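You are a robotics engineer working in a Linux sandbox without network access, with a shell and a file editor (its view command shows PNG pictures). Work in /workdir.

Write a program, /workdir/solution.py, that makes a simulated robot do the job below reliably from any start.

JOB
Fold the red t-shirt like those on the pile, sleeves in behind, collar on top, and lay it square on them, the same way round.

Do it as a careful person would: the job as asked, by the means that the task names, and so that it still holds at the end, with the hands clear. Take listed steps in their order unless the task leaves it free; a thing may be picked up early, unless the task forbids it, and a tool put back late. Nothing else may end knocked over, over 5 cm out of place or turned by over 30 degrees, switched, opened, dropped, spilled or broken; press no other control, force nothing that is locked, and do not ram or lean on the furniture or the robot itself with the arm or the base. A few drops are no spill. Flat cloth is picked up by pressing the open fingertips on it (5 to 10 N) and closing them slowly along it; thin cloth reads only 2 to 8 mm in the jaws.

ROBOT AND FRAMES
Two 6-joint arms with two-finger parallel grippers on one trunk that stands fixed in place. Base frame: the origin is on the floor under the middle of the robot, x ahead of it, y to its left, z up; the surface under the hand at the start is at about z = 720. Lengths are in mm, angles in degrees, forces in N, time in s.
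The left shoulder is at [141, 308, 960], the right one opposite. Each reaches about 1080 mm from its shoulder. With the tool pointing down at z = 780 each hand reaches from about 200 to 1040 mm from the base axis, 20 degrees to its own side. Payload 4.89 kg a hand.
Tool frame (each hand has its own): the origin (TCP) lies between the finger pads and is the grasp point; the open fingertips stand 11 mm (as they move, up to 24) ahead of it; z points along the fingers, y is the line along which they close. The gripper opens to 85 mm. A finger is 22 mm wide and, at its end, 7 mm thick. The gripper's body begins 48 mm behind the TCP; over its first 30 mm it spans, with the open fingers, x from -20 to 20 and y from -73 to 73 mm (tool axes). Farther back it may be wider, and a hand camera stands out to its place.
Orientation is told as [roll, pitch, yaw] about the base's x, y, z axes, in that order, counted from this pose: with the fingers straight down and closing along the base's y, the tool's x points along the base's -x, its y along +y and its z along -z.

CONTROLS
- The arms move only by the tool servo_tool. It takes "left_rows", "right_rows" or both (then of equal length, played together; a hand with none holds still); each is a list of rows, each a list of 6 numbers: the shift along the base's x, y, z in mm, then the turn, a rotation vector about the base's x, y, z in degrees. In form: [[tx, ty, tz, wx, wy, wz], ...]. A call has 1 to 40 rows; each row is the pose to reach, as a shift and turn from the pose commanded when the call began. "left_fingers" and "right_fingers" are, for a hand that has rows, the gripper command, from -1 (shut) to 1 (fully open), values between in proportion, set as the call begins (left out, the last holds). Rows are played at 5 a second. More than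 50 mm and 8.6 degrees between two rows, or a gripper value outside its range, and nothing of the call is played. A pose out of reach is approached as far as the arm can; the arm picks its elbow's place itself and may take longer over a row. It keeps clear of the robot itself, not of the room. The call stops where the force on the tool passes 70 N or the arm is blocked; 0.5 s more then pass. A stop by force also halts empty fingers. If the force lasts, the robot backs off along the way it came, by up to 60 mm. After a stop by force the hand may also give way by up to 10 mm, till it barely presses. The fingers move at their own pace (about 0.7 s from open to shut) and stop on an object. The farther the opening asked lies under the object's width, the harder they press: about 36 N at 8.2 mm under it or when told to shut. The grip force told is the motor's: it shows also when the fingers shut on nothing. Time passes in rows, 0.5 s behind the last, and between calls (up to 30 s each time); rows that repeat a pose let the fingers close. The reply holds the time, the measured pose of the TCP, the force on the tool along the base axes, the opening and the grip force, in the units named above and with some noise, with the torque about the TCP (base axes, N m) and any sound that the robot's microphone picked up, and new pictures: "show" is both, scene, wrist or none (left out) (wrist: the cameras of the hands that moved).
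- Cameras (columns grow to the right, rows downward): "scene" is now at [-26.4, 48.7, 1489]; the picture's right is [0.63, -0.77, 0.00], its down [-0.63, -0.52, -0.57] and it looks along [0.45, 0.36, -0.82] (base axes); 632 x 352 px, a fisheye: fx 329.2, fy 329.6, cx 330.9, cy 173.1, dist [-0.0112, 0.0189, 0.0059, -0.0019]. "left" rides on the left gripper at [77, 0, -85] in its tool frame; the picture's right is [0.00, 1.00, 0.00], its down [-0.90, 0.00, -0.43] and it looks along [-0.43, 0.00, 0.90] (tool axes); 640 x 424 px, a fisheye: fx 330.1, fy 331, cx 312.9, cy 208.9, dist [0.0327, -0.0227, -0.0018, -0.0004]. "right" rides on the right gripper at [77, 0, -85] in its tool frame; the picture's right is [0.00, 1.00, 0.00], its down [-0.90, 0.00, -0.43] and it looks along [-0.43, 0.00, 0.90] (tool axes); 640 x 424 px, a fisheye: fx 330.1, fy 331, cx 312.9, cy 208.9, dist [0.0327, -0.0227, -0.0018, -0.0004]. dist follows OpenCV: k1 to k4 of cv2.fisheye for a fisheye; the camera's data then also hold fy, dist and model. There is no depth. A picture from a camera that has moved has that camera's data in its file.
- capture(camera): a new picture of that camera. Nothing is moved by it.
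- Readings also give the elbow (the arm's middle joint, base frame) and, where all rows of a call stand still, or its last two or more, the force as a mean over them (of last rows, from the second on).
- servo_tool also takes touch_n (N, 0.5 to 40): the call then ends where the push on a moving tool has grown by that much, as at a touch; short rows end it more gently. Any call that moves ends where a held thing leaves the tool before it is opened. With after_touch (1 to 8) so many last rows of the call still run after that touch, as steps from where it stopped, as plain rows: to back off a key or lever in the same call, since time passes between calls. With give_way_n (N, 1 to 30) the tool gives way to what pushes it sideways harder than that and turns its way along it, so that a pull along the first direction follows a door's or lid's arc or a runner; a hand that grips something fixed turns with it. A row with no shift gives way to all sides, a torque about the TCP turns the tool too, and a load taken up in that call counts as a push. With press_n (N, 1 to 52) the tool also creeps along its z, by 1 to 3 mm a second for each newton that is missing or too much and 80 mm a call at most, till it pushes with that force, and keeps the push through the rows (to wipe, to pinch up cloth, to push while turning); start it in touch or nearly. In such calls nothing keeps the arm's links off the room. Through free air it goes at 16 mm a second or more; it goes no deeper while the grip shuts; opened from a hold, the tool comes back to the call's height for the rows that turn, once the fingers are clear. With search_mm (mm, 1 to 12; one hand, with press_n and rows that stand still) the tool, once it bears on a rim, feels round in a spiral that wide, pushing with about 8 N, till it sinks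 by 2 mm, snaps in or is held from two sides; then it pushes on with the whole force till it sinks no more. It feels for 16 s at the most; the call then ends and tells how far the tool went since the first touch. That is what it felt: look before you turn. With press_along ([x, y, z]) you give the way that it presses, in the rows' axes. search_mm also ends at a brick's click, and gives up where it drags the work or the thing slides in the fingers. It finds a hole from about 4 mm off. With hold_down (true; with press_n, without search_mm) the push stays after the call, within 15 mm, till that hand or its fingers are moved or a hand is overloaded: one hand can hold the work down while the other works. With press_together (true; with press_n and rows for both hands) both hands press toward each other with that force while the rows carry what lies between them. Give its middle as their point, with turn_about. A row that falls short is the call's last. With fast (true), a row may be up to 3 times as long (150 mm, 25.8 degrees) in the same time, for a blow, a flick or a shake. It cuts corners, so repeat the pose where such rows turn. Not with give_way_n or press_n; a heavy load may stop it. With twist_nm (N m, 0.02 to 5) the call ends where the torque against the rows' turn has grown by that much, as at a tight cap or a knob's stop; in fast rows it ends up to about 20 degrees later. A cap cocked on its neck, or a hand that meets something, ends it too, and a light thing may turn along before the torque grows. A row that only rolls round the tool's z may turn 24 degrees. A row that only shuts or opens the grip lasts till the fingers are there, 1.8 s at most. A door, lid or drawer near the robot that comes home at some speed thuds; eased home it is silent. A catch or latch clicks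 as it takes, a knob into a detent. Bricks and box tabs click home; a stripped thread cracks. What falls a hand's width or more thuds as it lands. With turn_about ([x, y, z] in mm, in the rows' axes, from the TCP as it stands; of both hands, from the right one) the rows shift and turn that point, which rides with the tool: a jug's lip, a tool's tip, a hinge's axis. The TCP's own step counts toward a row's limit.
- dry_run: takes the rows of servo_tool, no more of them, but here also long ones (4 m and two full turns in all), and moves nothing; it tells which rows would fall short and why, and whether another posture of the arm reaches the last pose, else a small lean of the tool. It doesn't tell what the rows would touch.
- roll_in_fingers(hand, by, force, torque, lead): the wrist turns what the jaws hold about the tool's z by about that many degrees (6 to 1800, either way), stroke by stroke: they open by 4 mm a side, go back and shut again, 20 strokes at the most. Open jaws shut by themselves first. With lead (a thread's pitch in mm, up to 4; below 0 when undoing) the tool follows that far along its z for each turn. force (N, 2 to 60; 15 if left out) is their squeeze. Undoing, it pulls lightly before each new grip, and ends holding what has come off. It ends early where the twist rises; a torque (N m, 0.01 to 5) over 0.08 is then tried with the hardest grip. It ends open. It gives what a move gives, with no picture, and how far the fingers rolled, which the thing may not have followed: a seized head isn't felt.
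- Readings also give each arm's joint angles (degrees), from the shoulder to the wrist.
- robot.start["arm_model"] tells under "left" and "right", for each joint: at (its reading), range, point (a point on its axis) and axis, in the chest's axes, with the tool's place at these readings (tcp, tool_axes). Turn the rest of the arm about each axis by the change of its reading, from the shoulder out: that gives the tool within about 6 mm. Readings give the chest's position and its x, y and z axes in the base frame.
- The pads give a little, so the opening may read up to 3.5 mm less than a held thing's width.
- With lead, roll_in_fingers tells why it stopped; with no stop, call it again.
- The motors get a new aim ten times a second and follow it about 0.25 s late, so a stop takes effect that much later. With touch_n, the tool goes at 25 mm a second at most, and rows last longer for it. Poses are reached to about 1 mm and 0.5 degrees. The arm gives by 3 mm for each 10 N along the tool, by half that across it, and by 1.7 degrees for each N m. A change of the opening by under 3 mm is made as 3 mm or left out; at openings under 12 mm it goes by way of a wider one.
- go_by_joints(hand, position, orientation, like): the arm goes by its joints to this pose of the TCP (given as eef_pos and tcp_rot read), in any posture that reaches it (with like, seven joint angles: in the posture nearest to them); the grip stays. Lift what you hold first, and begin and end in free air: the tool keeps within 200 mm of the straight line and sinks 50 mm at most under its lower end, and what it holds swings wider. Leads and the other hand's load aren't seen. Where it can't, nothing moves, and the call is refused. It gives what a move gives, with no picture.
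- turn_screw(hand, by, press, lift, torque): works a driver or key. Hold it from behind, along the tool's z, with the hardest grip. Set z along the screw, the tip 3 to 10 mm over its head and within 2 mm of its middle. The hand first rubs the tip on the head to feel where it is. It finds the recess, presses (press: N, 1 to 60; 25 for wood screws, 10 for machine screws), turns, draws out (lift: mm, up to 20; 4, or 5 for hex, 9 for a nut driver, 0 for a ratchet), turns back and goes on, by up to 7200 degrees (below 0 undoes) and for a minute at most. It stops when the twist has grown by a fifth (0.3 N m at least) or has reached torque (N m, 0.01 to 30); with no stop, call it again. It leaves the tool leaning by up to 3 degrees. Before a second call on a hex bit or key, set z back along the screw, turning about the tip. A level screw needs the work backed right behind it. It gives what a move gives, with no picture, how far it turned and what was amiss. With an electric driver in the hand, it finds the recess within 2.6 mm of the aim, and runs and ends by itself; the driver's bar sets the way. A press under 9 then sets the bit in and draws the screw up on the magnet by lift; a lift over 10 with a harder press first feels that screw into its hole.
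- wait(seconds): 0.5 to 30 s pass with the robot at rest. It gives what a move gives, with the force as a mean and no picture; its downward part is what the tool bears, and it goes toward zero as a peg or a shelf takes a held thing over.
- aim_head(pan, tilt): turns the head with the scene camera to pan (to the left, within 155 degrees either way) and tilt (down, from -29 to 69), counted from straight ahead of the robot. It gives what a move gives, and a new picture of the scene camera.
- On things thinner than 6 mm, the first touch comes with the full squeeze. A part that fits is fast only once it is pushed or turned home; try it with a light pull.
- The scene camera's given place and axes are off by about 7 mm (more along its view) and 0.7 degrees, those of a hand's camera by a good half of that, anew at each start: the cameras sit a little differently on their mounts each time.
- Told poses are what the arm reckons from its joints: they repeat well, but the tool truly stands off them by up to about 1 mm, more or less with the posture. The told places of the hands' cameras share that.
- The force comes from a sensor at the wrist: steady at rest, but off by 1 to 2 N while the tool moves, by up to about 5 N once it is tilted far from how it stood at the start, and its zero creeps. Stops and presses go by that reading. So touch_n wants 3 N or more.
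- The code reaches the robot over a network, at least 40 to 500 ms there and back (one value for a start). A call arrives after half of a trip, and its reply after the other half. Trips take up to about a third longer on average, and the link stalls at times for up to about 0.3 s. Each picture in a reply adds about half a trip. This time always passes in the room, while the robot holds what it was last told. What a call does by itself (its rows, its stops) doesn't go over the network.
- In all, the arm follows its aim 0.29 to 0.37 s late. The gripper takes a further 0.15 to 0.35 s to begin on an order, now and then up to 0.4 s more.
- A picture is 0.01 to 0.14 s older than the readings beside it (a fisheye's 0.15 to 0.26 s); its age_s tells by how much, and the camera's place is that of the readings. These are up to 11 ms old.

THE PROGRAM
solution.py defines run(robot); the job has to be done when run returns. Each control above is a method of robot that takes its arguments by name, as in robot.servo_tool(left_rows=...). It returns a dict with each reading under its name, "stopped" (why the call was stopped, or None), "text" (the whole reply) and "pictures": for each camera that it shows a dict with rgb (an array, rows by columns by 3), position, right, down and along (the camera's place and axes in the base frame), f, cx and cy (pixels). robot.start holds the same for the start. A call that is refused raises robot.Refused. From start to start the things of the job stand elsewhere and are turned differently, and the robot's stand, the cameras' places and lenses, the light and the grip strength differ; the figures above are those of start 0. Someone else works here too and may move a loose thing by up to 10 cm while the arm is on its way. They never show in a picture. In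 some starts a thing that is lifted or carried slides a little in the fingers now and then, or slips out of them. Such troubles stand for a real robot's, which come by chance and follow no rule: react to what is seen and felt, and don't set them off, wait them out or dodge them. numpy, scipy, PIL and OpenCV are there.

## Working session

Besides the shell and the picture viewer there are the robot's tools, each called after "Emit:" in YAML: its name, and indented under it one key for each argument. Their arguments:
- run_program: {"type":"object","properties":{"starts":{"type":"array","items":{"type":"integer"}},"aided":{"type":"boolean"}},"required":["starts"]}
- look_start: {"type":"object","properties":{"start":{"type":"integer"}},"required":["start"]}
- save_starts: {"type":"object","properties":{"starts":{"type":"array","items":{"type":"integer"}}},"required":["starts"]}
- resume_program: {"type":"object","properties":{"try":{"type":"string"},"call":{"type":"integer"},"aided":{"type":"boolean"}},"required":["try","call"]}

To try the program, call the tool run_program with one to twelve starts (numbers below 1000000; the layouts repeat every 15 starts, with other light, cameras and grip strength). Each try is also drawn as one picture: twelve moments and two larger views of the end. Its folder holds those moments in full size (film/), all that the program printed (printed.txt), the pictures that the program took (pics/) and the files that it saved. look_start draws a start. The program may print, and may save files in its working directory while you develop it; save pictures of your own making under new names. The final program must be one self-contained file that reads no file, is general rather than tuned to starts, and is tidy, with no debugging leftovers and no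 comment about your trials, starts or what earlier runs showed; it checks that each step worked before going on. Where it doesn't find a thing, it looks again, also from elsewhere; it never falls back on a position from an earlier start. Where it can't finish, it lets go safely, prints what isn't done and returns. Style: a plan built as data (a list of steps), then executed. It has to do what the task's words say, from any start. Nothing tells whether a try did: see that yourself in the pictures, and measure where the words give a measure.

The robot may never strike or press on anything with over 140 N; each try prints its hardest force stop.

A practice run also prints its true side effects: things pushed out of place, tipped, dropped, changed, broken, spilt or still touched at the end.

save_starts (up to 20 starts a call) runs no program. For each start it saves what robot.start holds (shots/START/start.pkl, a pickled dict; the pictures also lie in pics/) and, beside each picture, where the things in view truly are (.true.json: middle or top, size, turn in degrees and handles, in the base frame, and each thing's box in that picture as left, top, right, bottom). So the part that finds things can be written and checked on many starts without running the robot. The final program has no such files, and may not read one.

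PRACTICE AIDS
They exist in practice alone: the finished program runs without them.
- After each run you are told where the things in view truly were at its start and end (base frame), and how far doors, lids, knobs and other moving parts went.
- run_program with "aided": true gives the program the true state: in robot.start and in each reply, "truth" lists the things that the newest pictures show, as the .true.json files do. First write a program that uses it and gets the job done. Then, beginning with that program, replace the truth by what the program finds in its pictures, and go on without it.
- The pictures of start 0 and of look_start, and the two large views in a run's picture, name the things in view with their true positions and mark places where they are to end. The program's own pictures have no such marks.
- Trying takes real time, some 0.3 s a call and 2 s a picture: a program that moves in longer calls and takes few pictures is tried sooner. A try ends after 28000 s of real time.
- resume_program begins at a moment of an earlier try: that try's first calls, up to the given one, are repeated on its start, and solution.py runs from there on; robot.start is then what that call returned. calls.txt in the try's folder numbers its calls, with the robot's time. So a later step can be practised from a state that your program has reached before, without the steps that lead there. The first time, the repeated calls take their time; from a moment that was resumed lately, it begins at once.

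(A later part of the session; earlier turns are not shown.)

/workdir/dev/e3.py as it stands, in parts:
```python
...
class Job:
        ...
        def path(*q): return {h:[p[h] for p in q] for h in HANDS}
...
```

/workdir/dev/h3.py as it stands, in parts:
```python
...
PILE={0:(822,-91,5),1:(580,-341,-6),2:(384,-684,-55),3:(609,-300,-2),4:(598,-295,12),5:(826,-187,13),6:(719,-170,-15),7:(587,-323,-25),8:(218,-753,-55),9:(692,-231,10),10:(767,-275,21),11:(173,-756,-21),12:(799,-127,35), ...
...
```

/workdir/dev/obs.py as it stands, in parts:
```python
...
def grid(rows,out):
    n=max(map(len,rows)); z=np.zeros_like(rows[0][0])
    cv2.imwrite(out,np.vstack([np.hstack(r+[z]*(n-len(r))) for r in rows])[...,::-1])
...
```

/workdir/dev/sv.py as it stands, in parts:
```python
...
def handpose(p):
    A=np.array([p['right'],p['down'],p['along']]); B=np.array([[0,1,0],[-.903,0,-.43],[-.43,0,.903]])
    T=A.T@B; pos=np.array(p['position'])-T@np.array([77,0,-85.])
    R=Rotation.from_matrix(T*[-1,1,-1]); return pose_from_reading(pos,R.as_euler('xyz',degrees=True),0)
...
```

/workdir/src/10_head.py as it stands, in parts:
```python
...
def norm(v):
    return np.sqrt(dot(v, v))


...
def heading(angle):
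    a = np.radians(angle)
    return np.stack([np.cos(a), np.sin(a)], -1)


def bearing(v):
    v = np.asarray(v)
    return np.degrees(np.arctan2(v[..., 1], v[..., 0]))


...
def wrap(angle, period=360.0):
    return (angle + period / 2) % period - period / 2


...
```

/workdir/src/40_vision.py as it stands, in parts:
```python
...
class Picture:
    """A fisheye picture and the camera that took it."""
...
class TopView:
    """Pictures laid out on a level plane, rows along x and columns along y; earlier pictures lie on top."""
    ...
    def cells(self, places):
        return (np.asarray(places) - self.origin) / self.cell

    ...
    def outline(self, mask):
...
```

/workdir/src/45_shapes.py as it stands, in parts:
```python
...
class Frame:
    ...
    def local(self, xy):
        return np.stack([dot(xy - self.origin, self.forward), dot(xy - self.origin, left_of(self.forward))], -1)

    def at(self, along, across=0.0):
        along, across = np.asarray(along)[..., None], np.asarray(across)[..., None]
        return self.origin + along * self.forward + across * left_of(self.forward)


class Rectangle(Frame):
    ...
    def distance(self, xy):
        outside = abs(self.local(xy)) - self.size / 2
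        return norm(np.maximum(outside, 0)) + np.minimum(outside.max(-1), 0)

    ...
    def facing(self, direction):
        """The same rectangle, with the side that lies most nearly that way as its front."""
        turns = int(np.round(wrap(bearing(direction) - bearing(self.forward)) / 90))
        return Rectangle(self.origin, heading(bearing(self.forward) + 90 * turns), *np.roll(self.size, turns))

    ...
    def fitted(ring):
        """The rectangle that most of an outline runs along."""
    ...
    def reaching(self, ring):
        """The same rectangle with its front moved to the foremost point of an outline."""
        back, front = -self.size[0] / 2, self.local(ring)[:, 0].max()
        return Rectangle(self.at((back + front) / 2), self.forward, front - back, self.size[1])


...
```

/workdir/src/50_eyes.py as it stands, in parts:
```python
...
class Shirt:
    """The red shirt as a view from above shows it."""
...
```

```bash
cd /workdir; ls runs/031_start122 runs/031_start122/film; ls runs/031_start122/pics | tail -8; cat runs/031_start122/pics/$(ls runs/031_start122/pics | grep json | tail -1); tail -5 runs/031_start122/calls.txt; cat runs/031_start122/printed.txt; cat dev/sv.py | head -30
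```

```text
runs/031_start122:
calls.txt
film
film.png
pics
printed.txt
solution.py

runs/031_start122/film:
00_0s.png
01_28s.png
02_71s.png
03_95s.png
04_130s.png
05_189s.png
06_244s.png
07_344s.png
08_434s.png
09_537s.png
10_747s.png
11_814s.png
410_left.json
410_left.png
411_right.json
411_right.png
418_left.json
418_left.png
419_right.json
419_right.png
{"position": [238.2, -660.5, 1312.4], "right": [0.8623, 0.4684, 0.1927], "down": [0.408, -0.8679, 0.2834], "along": [0.2999, -0.1657, -0.9394], "f": 330.1, "cx": 312.9, "cy": 208.9, "fy": 331.0, "dist": [0.0327, -0.0227, -0.0018, -0.0004], "model": "fisheye", "age_s": 0.241}366 809.0 s servo_tool
367 810.8 s servo_tool
368 813.5 s servo_tool
369 813.6 s capture
370 813.9 s capture
Could not see that the shirt lies neatly: the shirt does not lie square on the pile.
The folded shirt lies on the pile.
import sys; sys.path.insert(0,'/workdir/dev')
from obs import *
def handpose(p):
    A=np.array([p['right'],p['down'],p['along']]); B=np.array([[0,1,0],[-.903,0,-.43],[-.43,0,.903]])
    T=A.T@B; pos=np.array(p['position'])-T@np.array([77,0,-85.])
    R=Rotation.from_matrix(T*[-1,1,-1]); return pose_from_reading(pos,R.as_euler('xyz',degrees=True),0)
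def pictures(run):
    for n,tag,res in stream(run+'/shots.pkl'):
        for c,p in res['pictures'].items(): yield n,tag,c,Picture(p,None if c=='scene' else handpose(p)),res
if __name__=='__main__':
    rows=[]
    for r in sys.argv[2:]:
        ps=[p for n,tag,c,p,res in pictures(r) if tag=='start' and n>0][:6]
        rows.append([cv2.resize(p.rgb,(320,212)) for p in ps])
    grid(rows,sys.argv[1])
```

```bash
cd /workdir && cat > dev/final.py <<'EOF'
"""final.py out RUN[:k]... : the packet in the last pictures of an unlogged try (k: k-th view of it on the pile), against the pile"""
import sys,json,os; sys.path.insert(0,'/workdir/dev')
from sv import *
from h3 import PILE
def load(f):
    p=json.load(open(f)); p['rgb']=cv2.imread(f[:-4]+'png')[...,::-1].copy(); return Picture(p,handpose(p))
ims=[]
for a in sys.argv[2:]:
    r,_,k=a.partition(':'); lay=int(r.split('start')[1])%15; d=f'runs/{r}/pics/'
    fs=sorted((f for f in os.listdir(d) if f.endswith('.json') and 'true' not in f),key=lambda f:int(f.split('_')[0]))
    if k: fs=[f for f in fs if int(f.split('_')[0])<=int(k)]
    P=Rectangle(PILE[lay][:2],heading(PILE[lay][2]),229,189); ps=sorted((load(d+f) for f in fs[-2:]),key=lambda p:norm(p.origin[:2]-P.origin))
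    sh=Shirt(TopView(ps,P.origin,400,772,1.)); K=Rectangle.fitted(sh.outline.ring).facing(P.forward).reaching(sh.outline.ring)
    if k: P=Rectangle(K.origin,K.forward,229,189)
    L=P.local(sh.outline.ring)
    print(a,f"back {L[:,0].min()+114.5:4.0f} front {L[:,0].max()-114.5:4.0f} right {L[:,1].min()+94.5:4.0f} left {L[:,1].max()-94.5:4.0f} extent {np.ptp(K.local(sh.outline.ring),axis=0).round()} fit {K.size.round()} turn {wrap(bearing(K.forward)-bearing(P.forward)):.1f} out {K.distance(sh.outline.ring).max():.0f}")
    g=np.arange(160,-160,-1.); pts=P.at(g[:,None]+0*g,g[None]+0*g[:,None]); v=TopView(ps,P.origin,240,772,1.); im=cv2.remap(v.rgb,v.cells(pts)[...,::-1].astype('f4'),None,cv2.INTER_LINEAR)
    cv2.rectangle(im,(160-94,160-114),(160+94,160+114),(255,255,255),1); cv2.putText(im,a,(2,12),0,.45,(255,255,255)); ims.append(im)
grid([ims[i:i+4] for i in range(0,len(ims),4)],sys.argv[1])
EOF
rm -f view/*.png; python3 dev/final.py view/a.png $(ls runs | grep ^031)
```

```text
031_start120 back    7 front    2 right   -4 left   -1 extent [225. 192.] fit [222. 183.] turn 2.8 out 7
031_start121 back    2 front    6 right  -11 left   18 extent [236. 216.] fit [232. 195.] turn -3.0 out 16
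031_start122 back  -15 front    0 right  -10 left   12 extent [234. 204.] fit [231. 193.] turn -6.5 out 8
031_start124 back    0 front    4 right    0 left    1 extent [233. 190.] fit [231. 176.] turn -0.1 out 8
031_start125 back    5 front    2 right  -11 left   -6 extent [226. 192.] fit [223. 185.] turn -4.1 out 4
031_start126 back    1 front   11 right   -8 left    3 extent [239. 200.] fit [236. 179.] turn 0.7 out 13
031_start127 back    6 front    7 right  -11 left    2 extent [230. 202.] fit [228. 183.] turn 1.1 out 13
031_start128 back    2 front    6 right   -5 left    4 extent [233. 197.] fit [231. 187.] turn -1.6 out 6
031_start129 back    0 front    8 right   -0 left   21 extent [234. 212.] fit [232. 188.] turn 2.8 out 14
031_start131 back   -6 front   17 right  -19 left   -7 extent [244. 196.] fit [241. 187.] turn 9.2 out 7
031_start132 back   -4 front    6 right  -14 left    9 extent [237. 213.] fit [235. 192.] turn 2.0 out 16
031_start133 back   -1 front   -2 right   -5 left  -13 extent [227. 181.] fit [225. 168.] turn 0.5 out 8
```

View /workdir/view/a.png

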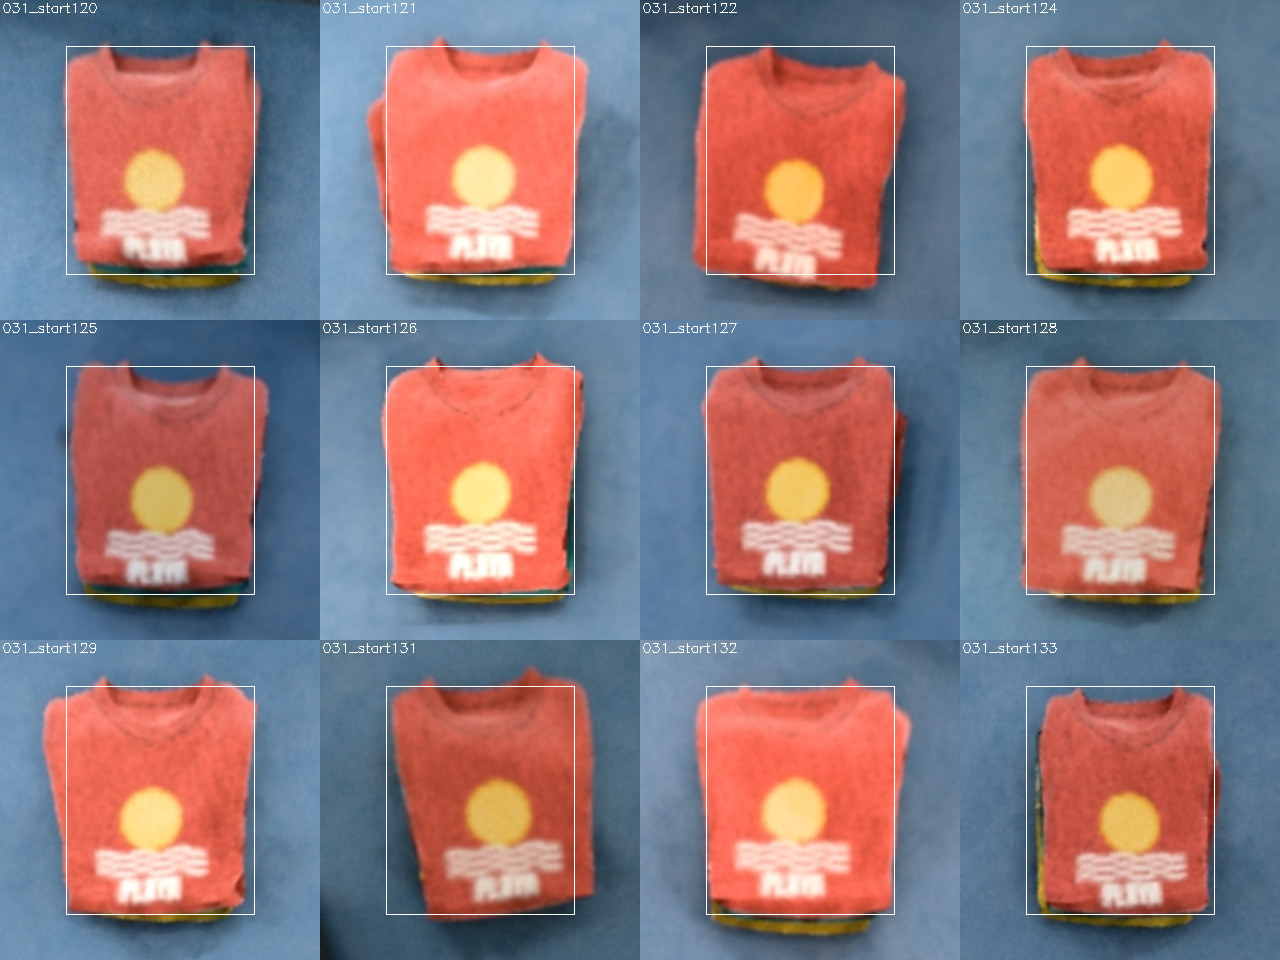

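```bash
cd /workdir && cat dev/k24.py; python3 dev/k24.py $(ls runs | grep "^02[89]")
```

```text
"""edges of the strip (hem, mid, shoulder) and of the packet (back, mid, front), from the neck's line"""
import sys,re,ast,glob; sys.path.insert(0,'/workdir/dev')
from sv import *
A=[]
for r in sys.argv[1:]:
    L=open(f'runs/{r}/log.txt').read(); O=list(observations('runs/'+r))
    C=lambda n:ast.literal_eval(re.search(rf'^CTX {n} (.*)',L,re.M).group(1))
    def edges(sh,F,als):
        q=F.local(sh.outline.ring); return np.array([[q[abs(q[:,0]-a)<12,1].max(),q[abs(q[:,0]-a)<12,1].min()] for a in als])
    for i,(tag,n,ps,T) in enumerate(O[:-1]):
        if tag=='fold_side' and O[i-1][0]=='fold_side' and O[i+1][0] in('stack','shove_pile') and C(O[i+1][1])['z']>760:
            c=C(n); sh=Shirt(TopView(ps,np.array(c['near']),480,c['z'],2.)); K=Rectangle.fitted(sh.outline.ring).facing(heading(c['frame'][2]))
            e=edges(sh,K,np.array([30,200,370])-K.size[0]/2); c2=C(O[i+1][1]); P=Frame(c2['pile'][:2],heading(c2['pile'][2]))
            s2=Shirt(TopView(O[i+1][2],P.origin,220,772,1.)); e2=edges(s2,P,(-85,0,60)); q=P.local(s2.outline.ring)
            A.append(np.r_[e[:,0]-e[:,1],e2[:,0]-e2[:,1],e2.mean(1),q[:,0].min(),q[:,0].max()]); print(r[4:],n,'pile',c2['pile'][3:],'strip',A[-1][:3].round(),'packet',A[-1][3:6].round(),'mid',A[-1][6:9].round(),'ends',A[-1][9:].round())
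print(np.median(A,0).round(),np.std(A,0).round())
start75 162 pile [228.4, 190.3] strip [176. 175. 181.] packet [180. 197. 217.] mid [ 1. -1. -3.] ends [-110.  120.]
start76 105 pile [227.6, 188.8] strip [174. 172. 182.] packet [179. 188. 198.] mid [ 3. -1. -4.] ends [-112.  119.]
start77 108 pile [229.3, 190.2] strip [184. 180. 185.] packet [191. 198. 207.] mid [ 2. -3. -3.] ends [-114.  122.]
start78 107 pile [226.4, 188.3] strip [178. 173. 182.] packet [181. 192. 204.] mid [ 6.  1. -3.] ends [-115.  113.]
start82 108 pile [224.6, 187.8] strip [167. 165. 178.] packet [170. 192. 204.] mid [ 4. -1. -4.] ends [-108.  114.]
start83 111 pile [227.6, 189.8] strip [179. 175. 182.] packet [182. 198. 207.] mid [ 1. -1. -1.] ends [-114.  122.]
start86 109 pile [229.9, 189.4] strip [175. 167. 172.] packet [171. 191. 204.] mid [ -2.  -9. -10.] ends [-113.  127.]
start87 109 pile [228.0, 187.3] strip [175. 180. 183.] packet [184. 190. 200.] mid [-1. -2. -1.] ends [-112.  126.]
start88 109 pile [226.3, 186.2] strip [173. 171. 177.] packet [175. 186. 195.] mid [-2.  3.  4.] ends [-111.  121.]
start105 112 pile [226.8, 190.2] strip [176. 171. 178.] packet [177. 191. 205.] mid [-1. -2. -4.] ends [-108.  117.]
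start107 105 pile [227.4, 189.3] strip [175. 181. 173.] packet [186. 188. 195.] mid [ 3.  0. -0.] ends [-112.  124.]
start108 105 pile [225.2, 186.8] strip [174. 169. 177.] packet [169. 190. 193.] mid [0. 3. 4.] ends [-110.  118.]
start109 110 pile [230.6, 189.6] strip [188. 179. 175.] packet [180. 190. 194.] mid [-2. -4. -2.] ends [-114.  124.]
start110 146 pile [225.0, 186.2] strip [171. 166. 163.] packet [173. 188. 195.] mid [3. 1. 2.] ends [-110.  125.]
start111 95 pile [227.4, 190.5] strip [165. 164. 177.] packet [172. 195. 207.] mid [ 2.  2. -1.] ends [-109.  115.]
start113 109 pile [226.5, 189.0] strip [167. 165. 169.] packet [171. 174. 189.] mid [-1.  0. -1.] ends [-110.  123.]
start114 93 pile [221.2, 184.5] strip [170. 166. 168.] packet [162. 179. 193.] mid [0. 2. 2.] ends [-107.  112.]
start115 91 pile [231.5, 190.8] strip [191. 182. 169.] packet [184. 195. 198.] mid [-4. -5. -6.] ends [-114.  121.]
start117 125 pile [232.1, 190.4] strip [172. 176. 183.] packet [183. 192. 205.] mid [-1.  3.  5.] ends [-115.  125.]
start119 91 pile [229.6, 188.7] strip [172. 168. 168.] packet [168. 186. 196.] mid [-0.  1.  4.] ends [-113.  125.]
[ 174.  171.  177.  178.  190.  199.    0.   -0.   -1. -112.  122.] [6. 6. 6. 7. 6. 7. 2. 3. 4. 2. 4.]
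```

```bash
cd /workdir && cat > dev/allviews.py <<'EOF'
"""allviews.py out RUN : every pair of look pictures of an unlogged try, from above"""
import sys,json,os; sys.path.insert(0,'/workdir/dev')
from sv import *
def load(f):
    p=json.load(open(f)); p['rgb']=cv2.imread(f[:-4]+'png')[...,::-1].copy(); return Picture(p,handpose(p))
ims=[]
for r in sys.argv[2:]:
    d=f'runs/{r}/pics/'; fs=sorted((f for f in os.listdir(d) if f.endswith('.json') and 'true' not in f and 'scene' not in f),key=lambda f:int(f.split('_')[0]))
    P=[(int(f.split('_')[0]),load(d+f)) for f in fs]; looks=[]
    for (n,a),(m,b) in zip(P,P[1:]):
        if m==n+1 and a.origin[2]>1200 and b.origin[2]>1200 and n>24:
            if looks and n-looks[-1][0]<6: looks.pop()
            looks.append((m,[a,b]))
    for m,ps in looks:
        try: sh=Shirt(TopView(ps,np.mean([p.origin[:2] for p in ps],0)*1.2,700,725,4.))
        except Trouble: continue
        im=TopView(ps,sh.middle,320,725,3.).rgb[::-1,::-1].copy(); cv2.putText(im,f'{r[9:]}:{m}',(2,12),0,.45,(255,255,255)); ims.append(im)
grid([ims[i:i+7] for i in range(0,len(ims),7)],sys.argv[1])
EOF
rm -f view/*.png; python3 dev/allviews.py view/a.png 031_start122 031_start131
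```

```text
(no output)
```

View /workdir/view/a.png

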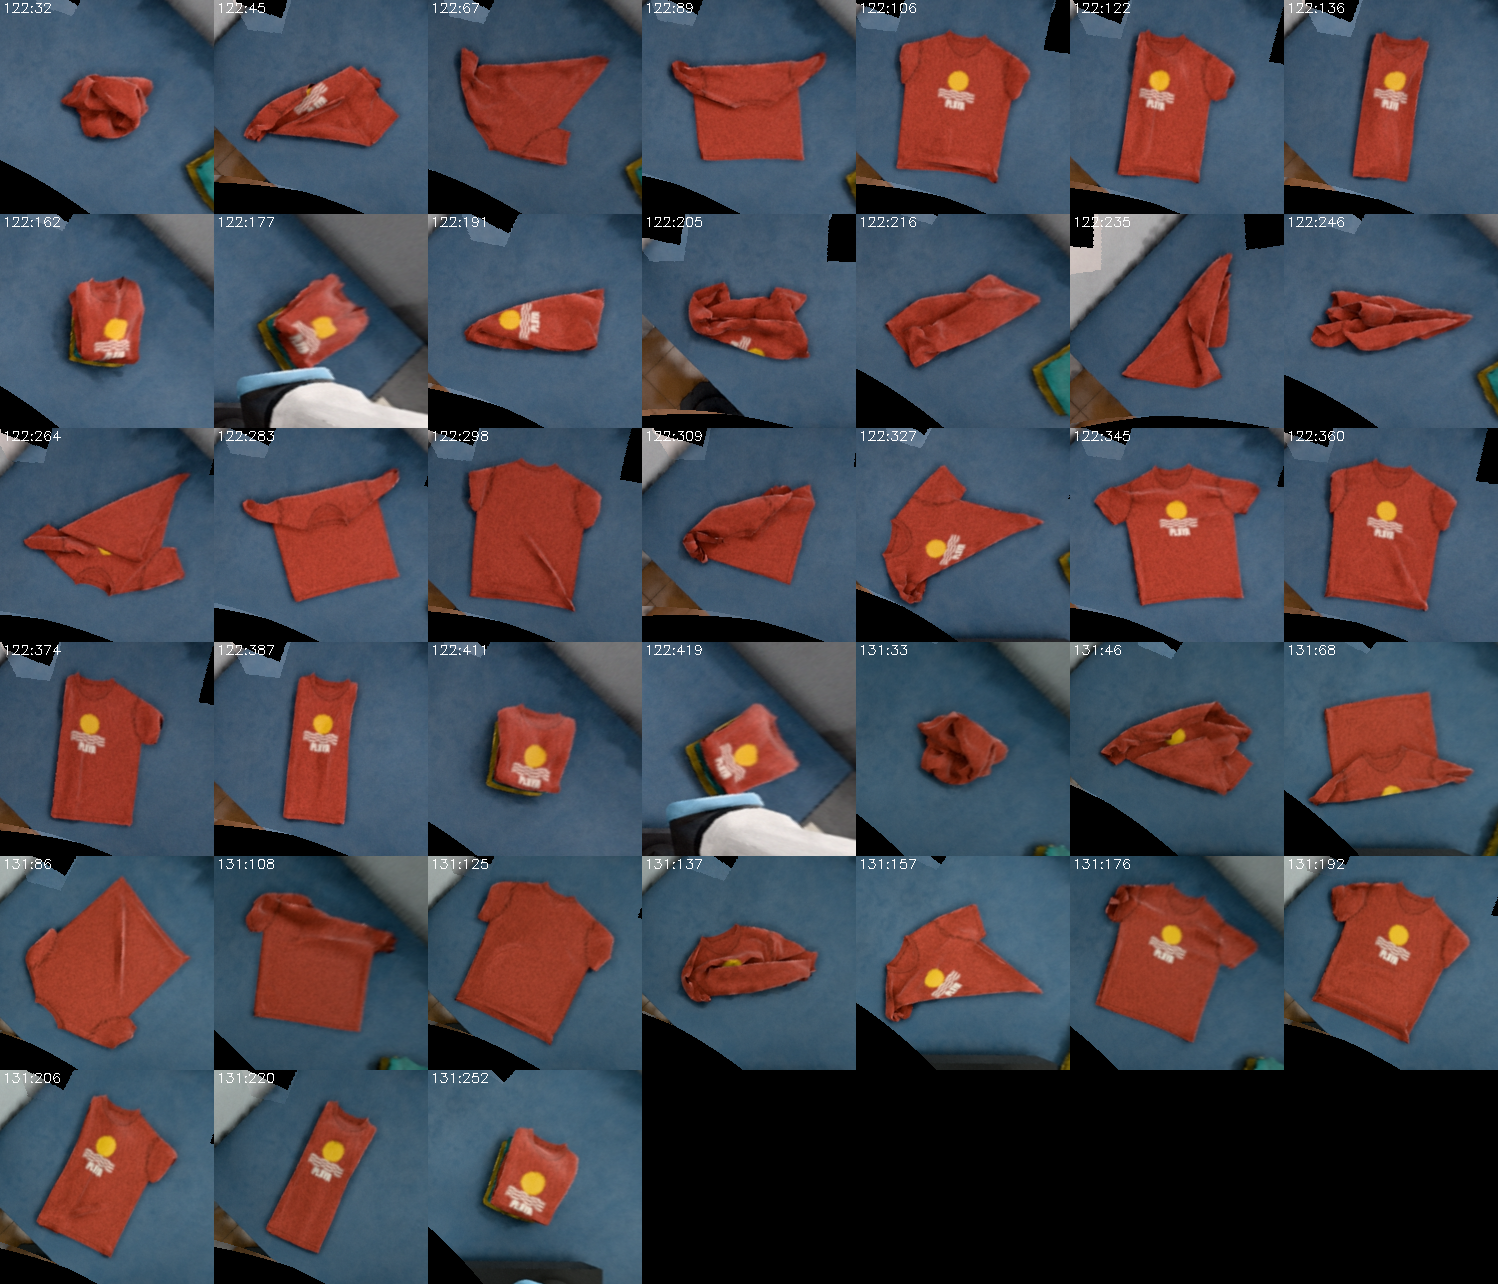

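```bash
cd /workdir; cmp solution.py old/solution_k.py && echo same; wc -l src/*; cat src/70_job*
```

```text
same
  127 src/10_head.py
  153 src/20_arm.py
  107 src/30_motion.py
  115 src/40_vision.py
  209 src/45_shapes.py
  197 src/50_eyes.py
  339 src/60_handling.py
  366 src/70_job.py
 1613 total


# ---------------------------------------------------------------- the job

class Job:
    """The steps of the job. Each ends with a look at the shirt, and raises Trouble if it didn't work."""

    MOVES = 40           # at most this many moves go into spreading the shirt out
    SIZE_SLACK = 25.0    # how far a neat shirt's size and edges may be off the pile's
    STICKING_OUT = 15.0
    GIVE = 15.0          # a folded shirt grows this much wider while it hangs
    BULGE = 3.0          # a thick edge looks this much farther out than it is

    def __init__(self, robot):
        self.hands = Hands(robot)
        self.room, self.eyes = self.hands.room, Eyes(self.hands)
        self.handling, self.pattern = Handling(self.hands, self.eyes), Pattern()
        self.shirt = None    # as last seen
        self.frame = None    # from the middle of its hem to its collar, once it lies flat
        self.laid = None     # on the part that was last held, facing the rest
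        self.moves = []
        self.trail = []      # where the pile stood before each push that is not yet undone
        self.chance = np.random.default_rng(0)

    def look(self, near=None, z=TABLE + 5):
        self.shirt = self.eyes.shirt(self.shirt.middle if near is None else near, z)

    def look_again(self):
        """After a mishap: see where the shirt is now, and keep its frame with it."""
        before = self.shirt
        if before is not None:
            self.look(z=before.view.z)
        if self.frame is not None:
            self.frame = Frame(self.frame.origin + self.shirt.middle - before.middle, self.frame.forward)

    # Finding things

    def survey(self):
        hands, eyes, room = self.hands, self.eyes, self.room
        room.middle = eyes.spot_shirt(eyes.first_pictures)
        hands.move({hand: [hands.arms[hand].leaning_to_reach(raised(hands.at[hand], 1150))] for hand in HANDS})
        pictures = eyes.look_round()
        room.set_mat(eyes.mat(pictures))
        near, pile = eyes.spot_shirt(pictures), eyes.spot_pile(pictures)
        room.pile_top = self.handling.feel_height(pile, TABLE + 110)
        for hand in HANDS:
            eyes.calibrate(hand, near)
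        room.pile = eyes.pile(pile)
        self.look(near)

    # Spreading the shirt out

    def spread_out(self):
        """Handle the shirt till it lies flat and face up, where and how it can be folded."""
        with contextlib.suppress(NoRoom):
            self.return_pile()
        self.moves.append(None)
        while (choice := self.next_move()) is not None:
            if sum(move is not None for move in self.moves) >= self.MOVES:
                raise Trouble("the shirt does not come to lie flat")
            self.moves.append(choice[0])
            try:
                self.laid = choice[0](*choice[1:])
            except Trouble:
                self.moves.append(None)
                self.handling.put_down()
                self.look()
            else:
                self.look(self.laid.at(200))

    def next_move(self):
        """The move that gets most out of how the shirt lies, with its arguments; None if it is ready to be folded."""
        shirt, outline, moves = self.shirt, self.shirt.outline, self.moves
        if shirt.covers(self.room.pile.origin):
            return (self.take_off_pile,)
        body, hem_score = self.pattern.find_hem(outline)
        self.frame = self.flat_frame(body) if hem_score > 0.7 else None
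        face = 1 if shirt.print_area > 1000 else -1
        smooth = self.frame is not None and hem_score > 0.86 and moves[-1] == self.hold_by_hem
        if smooth and face > 0 and self.off_course(self.frame.forward) < 60:
            if self.fold_room(self.frame) > (-25 if moves[-4:].count(self.hold_by_hem) > 1 else -10):
                return None
        if moves[-4:].count(None) < 2:
            if self.frame is not None and face * self.frame.forward[0] < -0.3:
                # It would end with its collar toward the robot. Two hands can't swap sides, but one can turn it round.
                return self.draw_out, outline.nearest_corner(self.frame.at(*Pattern.TIP * (1, face))), 1
            hem_shows = self.frame is not None or hem_score > (0.74 if moves[-1] == self.hold_by_sleeves else 0.8)
            if hem_shows and moves[-5:].count(self.hold_by_hem) < 3:
                if moves[-1] != self.hold_by_hem or smooth and face > 0:
                    return self.hold_by_hem, body
                return self.hold_by_sleeves, body
            top, sleeve_score, side = self.pattern.find_sleeve(outline)
            sleeve, opposite = (top.at(*Pattern.TIP * (1, s)) for s in (side, -side))
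            missing = norm(outline.nearest_corner(opposite) - opposite)
            shows = sleeve_score > 0.85 and missing < 130 or sleeve_score > 0.7 and missing < 60 and hem_score < 0.6
            if shows and moves[-3:].count(self.hold_by_sleeves) < 2:
                return self.hold_by_sleeves, top
            if moves[-1] == self.draw_out:
                head = outline.farthest(-self.laid.forward)
                tail = outline.ring[np.argmax(norm(outline.ring - head))]
                if norm(tail - head) > (440 if moves[-2] == self.draw_out else 405):
                    return self.hold_by_ends, head, tail
                if moves[-3:].count(self.draw_out) < 3:
                    return self.draw_out, tail
            elif sleeve_score > 0.76:
                return self.draw_out, outline.nearest_corner(sleeve)
            elif moves[-1] == self.hold_by_ends and moves.count(self.hold_by_ends) % 3:
                return self.draw_out, outline.farthest(self.laid.forward)
        tips = shirt.tips()[:3 if self.draw_out in moves else 1]
        return self.draw_out, tips[self.chance.integers(len(tips))], 1

    def neck(self, frame):
        """The middle of the neck near where this frame has it, or None if the outline doesn't show it there."""
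        outline, chosen = self.shirt.outline, self.pattern.chosen
        frame = self.pattern.refit(outline, frame, chosen(("neck", "shoulder")))
        return frame.at(*Pattern.NAPE) if self.pattern.agreement(outline, frame, chosen(("neck",))) > 0.7 else None

    def flat_frame(self, body):
        """The frame from hem to collar, or None if the shirt doesn't lie flat between them."""
        nape = self.neck(body)
        if nape is None or (abs(body.local(nape) - Pattern.NAPE) > (16, 25)).any() or self.shirt.area < 118000:
            return None
        return Frame(body.origin, unit(nape - body.origin))

    def off_course(self, forward):
        """By how much the collar points away from the way that is best for the move onto the pile."""
        return abs(wrap(bearing(forward) - np.clip(bearing(self.room.pile.forward), -20, 20)))

    def fold_room(self, frame):
        """The least room that the hands have in any fold of a shirt that lies flat in this frame."""
        low, high, room = TABLE + 24, TABLE + 190, self.room
        folds = [np.minimum.reduce([room.for_two([frame.at(15, across * side), frame.at(384, across * side)], z)
                                    for across, z in ((120, low), (150, low + 45), (-80, high))]) for side in (1, -1)]
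        folds.append(room.for_lift([(frame, 200, low), (frame, 390, high + 60)]))
        return np.min(np.max(folds, 1), 0)

    def handiness(self, frame):
        """Rates a flat shirt's frame, from 0 down: by the room for its folds and by its way round."""
        room = self.fold_room(frame)
        return 0.4 * np.minimum(room - 25, 0) + 4 * np.minimum(room, 0) - 0.5 * np.maximum(self.off_course(frame.forward) - 15, 0)

    def whim(self, frame):
        """A liking for some direction, which grows each time that a move is made again, so that nothing repeats for ever."""
        return min(7 * self.moves[:-1].count(self.moves[-1]), 28) * dot(frame.forward, heading(137.5 * len(self.moves)))

    def draw_out(self, tip, side=None):
        """Draw the shirt out long by a tip: to the left (1), to the right (-1), or to the side on which the tip lies."""
        grip, out = self.shirt.inside(tip, 20)
        return self.handling.lay_out(self.shirt, grip, bearing(out), side or np.sign(tip[1] - self.shirt.middle[1]))

    def take_off_pile(self):
        pile = self.room.pile
        places = pile.at(*np.array([(60, 40), (60, -40), (0, 0)]).T)
        laid = self.handling.lay_out(self.shirt, places[np.argmax(self.shirt.depth(places) > 0)], bearing(pile.forward), 1)
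        self.room.pile = self.eyes.pile(pile.origin)
        return laid

    def hold_by_ends(self, *tips):
        """The ends of a shirt drawn out long are a sleeve and the opposite corner of the hem. This bares the other sleeve."""
        grips = [(grip, bearing(out)) for grip, out in map(self.shirt.inside, tips)]
        return self.handling.spread(self.shirt, grips, 495, 350, lambda laid: np.minimum(self.room.for_two(
            [laid.at(150, 220), laid.at(150, -220)], HOVER_Z).max(0) - 50, 0) + self.whim(laid))

    def hold_by_sleeves(self, frame):
        """This lays the body flat with its hem toward the robot, and bares both corners of the hem."""
        tips = [self.shirt.outline.nearest_corner(frame.at(*Pattern.TIP * (1, side))) for side in (1, -1)]
        grips = [(grip, bearing(out) + 90) for grip, out in map(self.shirt.inside, tips)]

        def wanted(laid):
            at_hem = self.room.for_two([laid.at(310, side * 150) for side in (1, -1)], TABLE + 24).max(0)
            return (np.minimum(at_hem - 30, 0) + np.minimum(at_hem, 0) + self.whim(laid)
                    - 1.5 * np.maximum(self.off_course(-laid.forward) - 35, 0))

        return self.handling.spread(self.shirt, grips, 460, 350, wanted)

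    def hold_by_hem(self, frame):
        """This lays the shoulders and the collar flat as well. Turned over in this hold, the hem would roll up."""
        grips = []
        for side in (1, -1):
            out = unit(frame.at(-1, side) - frame.origin)
            grips.append((self.shirt.outline.nearest(frame.at(0, side * Pattern.HEM[1]) + 25 * out) - 18 * out, bearing(out)))
        return self.handling.spread(self.shirt, grips, 300, 440, lambda laid: self.handiness(laid) + self.whim(laid),
                                    may_flip=False)

    # Folding

    def fold_side(self, side, drag):
        """Fold one side with its sleeve in behind. The fold is pulled taut as it is made."""
        frame, half = self.frame, self.room.pile.size[1] / 2 - 12
        length, nape = frame.local(self.shirt.outline.ring)[:, 0].max(), self.neck(frame)
        along, across = Pattern.NAPE if nape is None else frame.local(nape)
        fold = side * half + np.clip(across / 2, -6, 6)
        low, high = frame.at(15, fold), frame.at(length - 44, fold)
        line = Frame((low + high) / 2, -side * left_of(unit(high - low)))
        stretch = np.clip(Pattern.NAPE[0] + 10 - along, 4, 20)
        self.handling.follow(self.shirt, 40, fold_track(line, 170, 162, drag, 12), norm(high - low), stretch)
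        self.look()

        outline = self.shirt.outline
        edge, sticking_out = outline.edge(frame, -line.forward, ((25, -400), (length - 70, 400)))
        frame = Frame(edge.at(-half, edge.local(frame.origin)[1]), -side * left_of(edge.forward))
        hem, _ = outline.edge(frame, -frame.forward, ((-90, -half), (90, half)))
        self.frame = Frame(frame.at(frame.local(hem.origin)[0]), frame.forward)
        nape = self.neck(self.frame)
        if sticking_out > self.STICKING_OUT or nape is None or abs(self.frame.local(nape)[1]) > 22:
            raise Trouble("the side is not folded straight")

    def folded(self, forward):
        """The rectangle round the folded shirt, with this way to the front."""
        ring = self.shirt.outline.ring
        shape = Rectangle.fitted(ring).facing(forward).reaching(ring)
        if shape.distance(ring).max() > self.STICKING_OUT:
            raise Trouble("something sticks out of the folded shirt")
        return shape

    def stack(self):
        """Lift the shirt by its cross fold and drape it over the pile, which is slid nearer if both hands don't get there."""
        room, shape = self.room, self.folded(self.frame.forward)
        room.pile = self.eyes.pile(room.pile.origin)
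        if abs(shape.size[1] + self.GIVE - room.pile.size[1]) > self.SIZE_SLACK:
            raise Trouble("the shirt is not as wide as the pile")
        for _ in range(5):
            with contextlib.suppress(NoRoom):
                self.handling.follow(self.shirt, 2 * RIDGE, *self.lift_plan(shape, room.pile))
                return self.look(room.pile.origin, room.pile_top + 14)
            place = self.route_to_berth(shape)[0]
            self.trail.append(room.pile)
            self.shove_pile(place)
        raise NoRoom("the hands don't get the shirt onto the pile")

    def cross_fold(self, shape):
        """The line on which the lower half of the shirt is folded in behind. A little length goes into the bend."""
        return Frame(shape.at(shape.size[0] / 2 - self.room.pile.size[0] - 6), shape.forward)

    def lift_plan(self, shape, pile):
        """The track for lifting the shirt onto the pile, and how far apart the hands hold its cross fold."""
        return lift_track(self.cross_fold(shape), pile, self.room.pile_top), max(shape.size[1] - 48, 128)

    # Sliding the pile

    def free_of_shirt(self, xy):
        return np.minimum(self.room.on_mat(xy) - 10, -self.shirt.depth(xy) - 30)

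    def berth_merit(self, shape, piles):
        """Rates places of the pile for the lift onto it: by the hands' reach and room, and by how far the shirt is turned."""
        room, line, length = self.room, self.cross_fold(shape)[None], piles.size[0]
        reach = np.max([norm(piles.at(80) - arm.base[:2]) for arm in room.arms.values()], 0)
        merit = -0.1 * np.maximum(reach, 950) - 0.15 * abs(wrap(bearing(piles.forward) - bearing(shape.forward)))
        near, high = piles[reach < 1150], room.pile_top + length + 20
        rooms = np.full(len(merit), -200.0)
        rooms[reach < 1150] = room.for_lift([(line, 0, TABLE + 24), (line, 190, high), (near, length / 2 + 40, high),
                                             (near, -length / 2 - 10, room.pile_top + 100)]).max(0)
        return merit + np.minimum(rooms, 20)

    def route_to_berth(self, shape):
        """The places through which to push the pile so that both hands get the shirt onto it."""
        room, choices, found = self.room, Shove.choices(), []
        piles, routes, merits = room.pile[None], np.zeros((1, 0, 2)), np.zeros(1)
        for _ in range(2):
            start, choice = np.indices((len(routes), len(choices))).reshape(2, -1)
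            places = piles[start].at(*choices[choice].T)
            shoves = Shove(piles[start], places)
            clear = shoves.clearance(self.free_of_shirt)
            merits, free = merits[start] + np.minimum(clear, 15) / 2 - 0.02 * shoves.length - 25, np.flatnonzero(clear > 0)
            berths = self.berth_merit(shape, shoves.piles[-1][free])
            best = np.argsort(-merits[free] - berths)[:len(choices)]
            rooms = Shove(piles[start[free[best]]], places[free[best]]).room_both_ways(room)
            best, rooms = best[rooms > -4], rooms[rooms > -4]
            piles, merits = shoves.piles[-1][free[best]], merits[free[best]] + np.minimum(rooms, 15) / 2
            routes = np.concatenate([routes[start[free[best]]], piles.origin[:, None]], 1)
            found += zip(merits + berths[best], routes, (piles[i] for i in range(len(routes))))
        for _, route, berth in sorted(found, key=lambda option: -option[0])[:12]:
            if self.handling.ways_along(*self.lift_plan(shape, berth))[0][0] > -5:
                return route
        raise NoRoom("the pile can't be brought within reach of both hands")

    def shove_pile(self, place):
        """Push the pile toward a place and see where it has gone. With the red shirt on it, that shows where."""
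        room, pile = self.room, self.room.pile
        shove, seat = Shove(pile, place), pile.local(self.shirt.points.mean(0))
        loaded = self.shirt.covers(pile.origin)
        if not loaded and shove.clearance(self.free_of_shirt) < -25:
            raise NoRoom("the shirt lies in the pile's way")
        room.pile = self.handling.push(shove, loaded)
        if loaded:
            self.look(room.pile.origin, room.pile_top + 14)
            room.pile.origin = room.pile.origin + self.shirt.points.mean(0) - room.pile.at(*seat)
        else:
            room.pile = self.eyes.pile(room.pile.origin)

    def return_pile(self):
        """Push the pile back the way that it came."""
        while self.trail:
            goal = self.trail[-1]
            for _ in range(3):
                if norm(self.room.pile.origin - goal.origin) > 24:
                    self.shove_pile(goal.origin)
            if norm(self.room.pile.origin - goal.origin) > 35 or self.room.pile.forward @ goal.forward < 0.9:
                raise NoRoom("the pile is not back in its place")
            self.trail.pop()

    # The last look

    def inspect(self):
        self.check_cover()
        pile, shirt = self.room.pile, self.shirt
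        packet, local = self.folded(pile.forward), pile.local(shirt.outline.ring)
        beyond = np.array([-local.min(0), local.max(0)]) - pile.size / 2 - self.BULGE
        offs = np.vstack([beyond, beyond.sum(0), pile.local(packet.corners()) - pile.local_corners()])
        if abs(offs).max() > self.SIZE_SLACK - 2:
            raise Trouble("the shirt does not lie square on the pile")
        nape = self.neck(Frame(packet.at(packet.size[0] / 2 - Pattern.HORN[0]), packet.forward))
        if shirt.print_area < 1000 or nape is None or abs(packet.local(nape)[1]) > 22:
            raise Trouble("the collar does not show in the middle on top")

    def check_cover(self):
        shirt, view = self.shirt, self.shirt.view
        bare = view.colours.dyed & (shirt.depth(view.grid) < -40) & (self.room.pile.distance(view.grid) < 100)
        if bare.sum() * view.cell ** 2 > 1500:
            raise Trouble("the shirt does not cover the pile")


# ---------------------------------------------------------------- the plan

Step = collections.namedtuple("Step", "name action arguments again_from")
ATTEMPTS = 5


def plan(job):
    """The steps in their order. A step that fails names the one from which the work is taken up again."""
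    return [
        Step("find the mat, the pile and the shirt", job.survey, (), 0),
        Step("spread the shirt out, face up", job.spread_out, (), 1),
        Step("fold its left side in behind", job.fold_side, (1, 25), 1),
        Step("fold its right side in behind", job.fold_side, (-1, 0), 1),
        Step("fold it in half and lay it on the pile", job.stack, (), 1),
        Step("see that the shirt lies neatly", job.inspect, (), 1),
        Step("push the pile back to its place, if it was moved", job.return_pile, (), 6),
        Step("see that the shirt still covers the pile", job.check_cover, (), 1),
    ]


def carry_out(job, steps, index=0):
    """Do the steps. Gives those that are not done."""
    failures, upset = 0, False
    while index < len(steps) and failures < ATTEMPTS:
        step = steps[index]
        try:
            if upset:
                job.look_again()
            step.action(*step.arguments)
            index, upset = index + 1, False
        except (Trouble, ValueError, cv2.error, job.hands.robot.Refused) as trouble:
            print(f"Could not {step.name}: {trouble}.")
            job.handling.put_down()
            index = index if isinstance(trouble, Missed) else step.again_from
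            failures, upset = failures + 1, True
    return steps[index:]


def run(robot):
    job = Job(robot)
    left = carry_out(job, plan(job))
    with contextlib.suppress(Trouble, robot.Refused):
        job.return_pile()
    print("Not done: " + "; ".join(step.name for step in left) + "." if left else "The folded shirt lies on the pile.")
```

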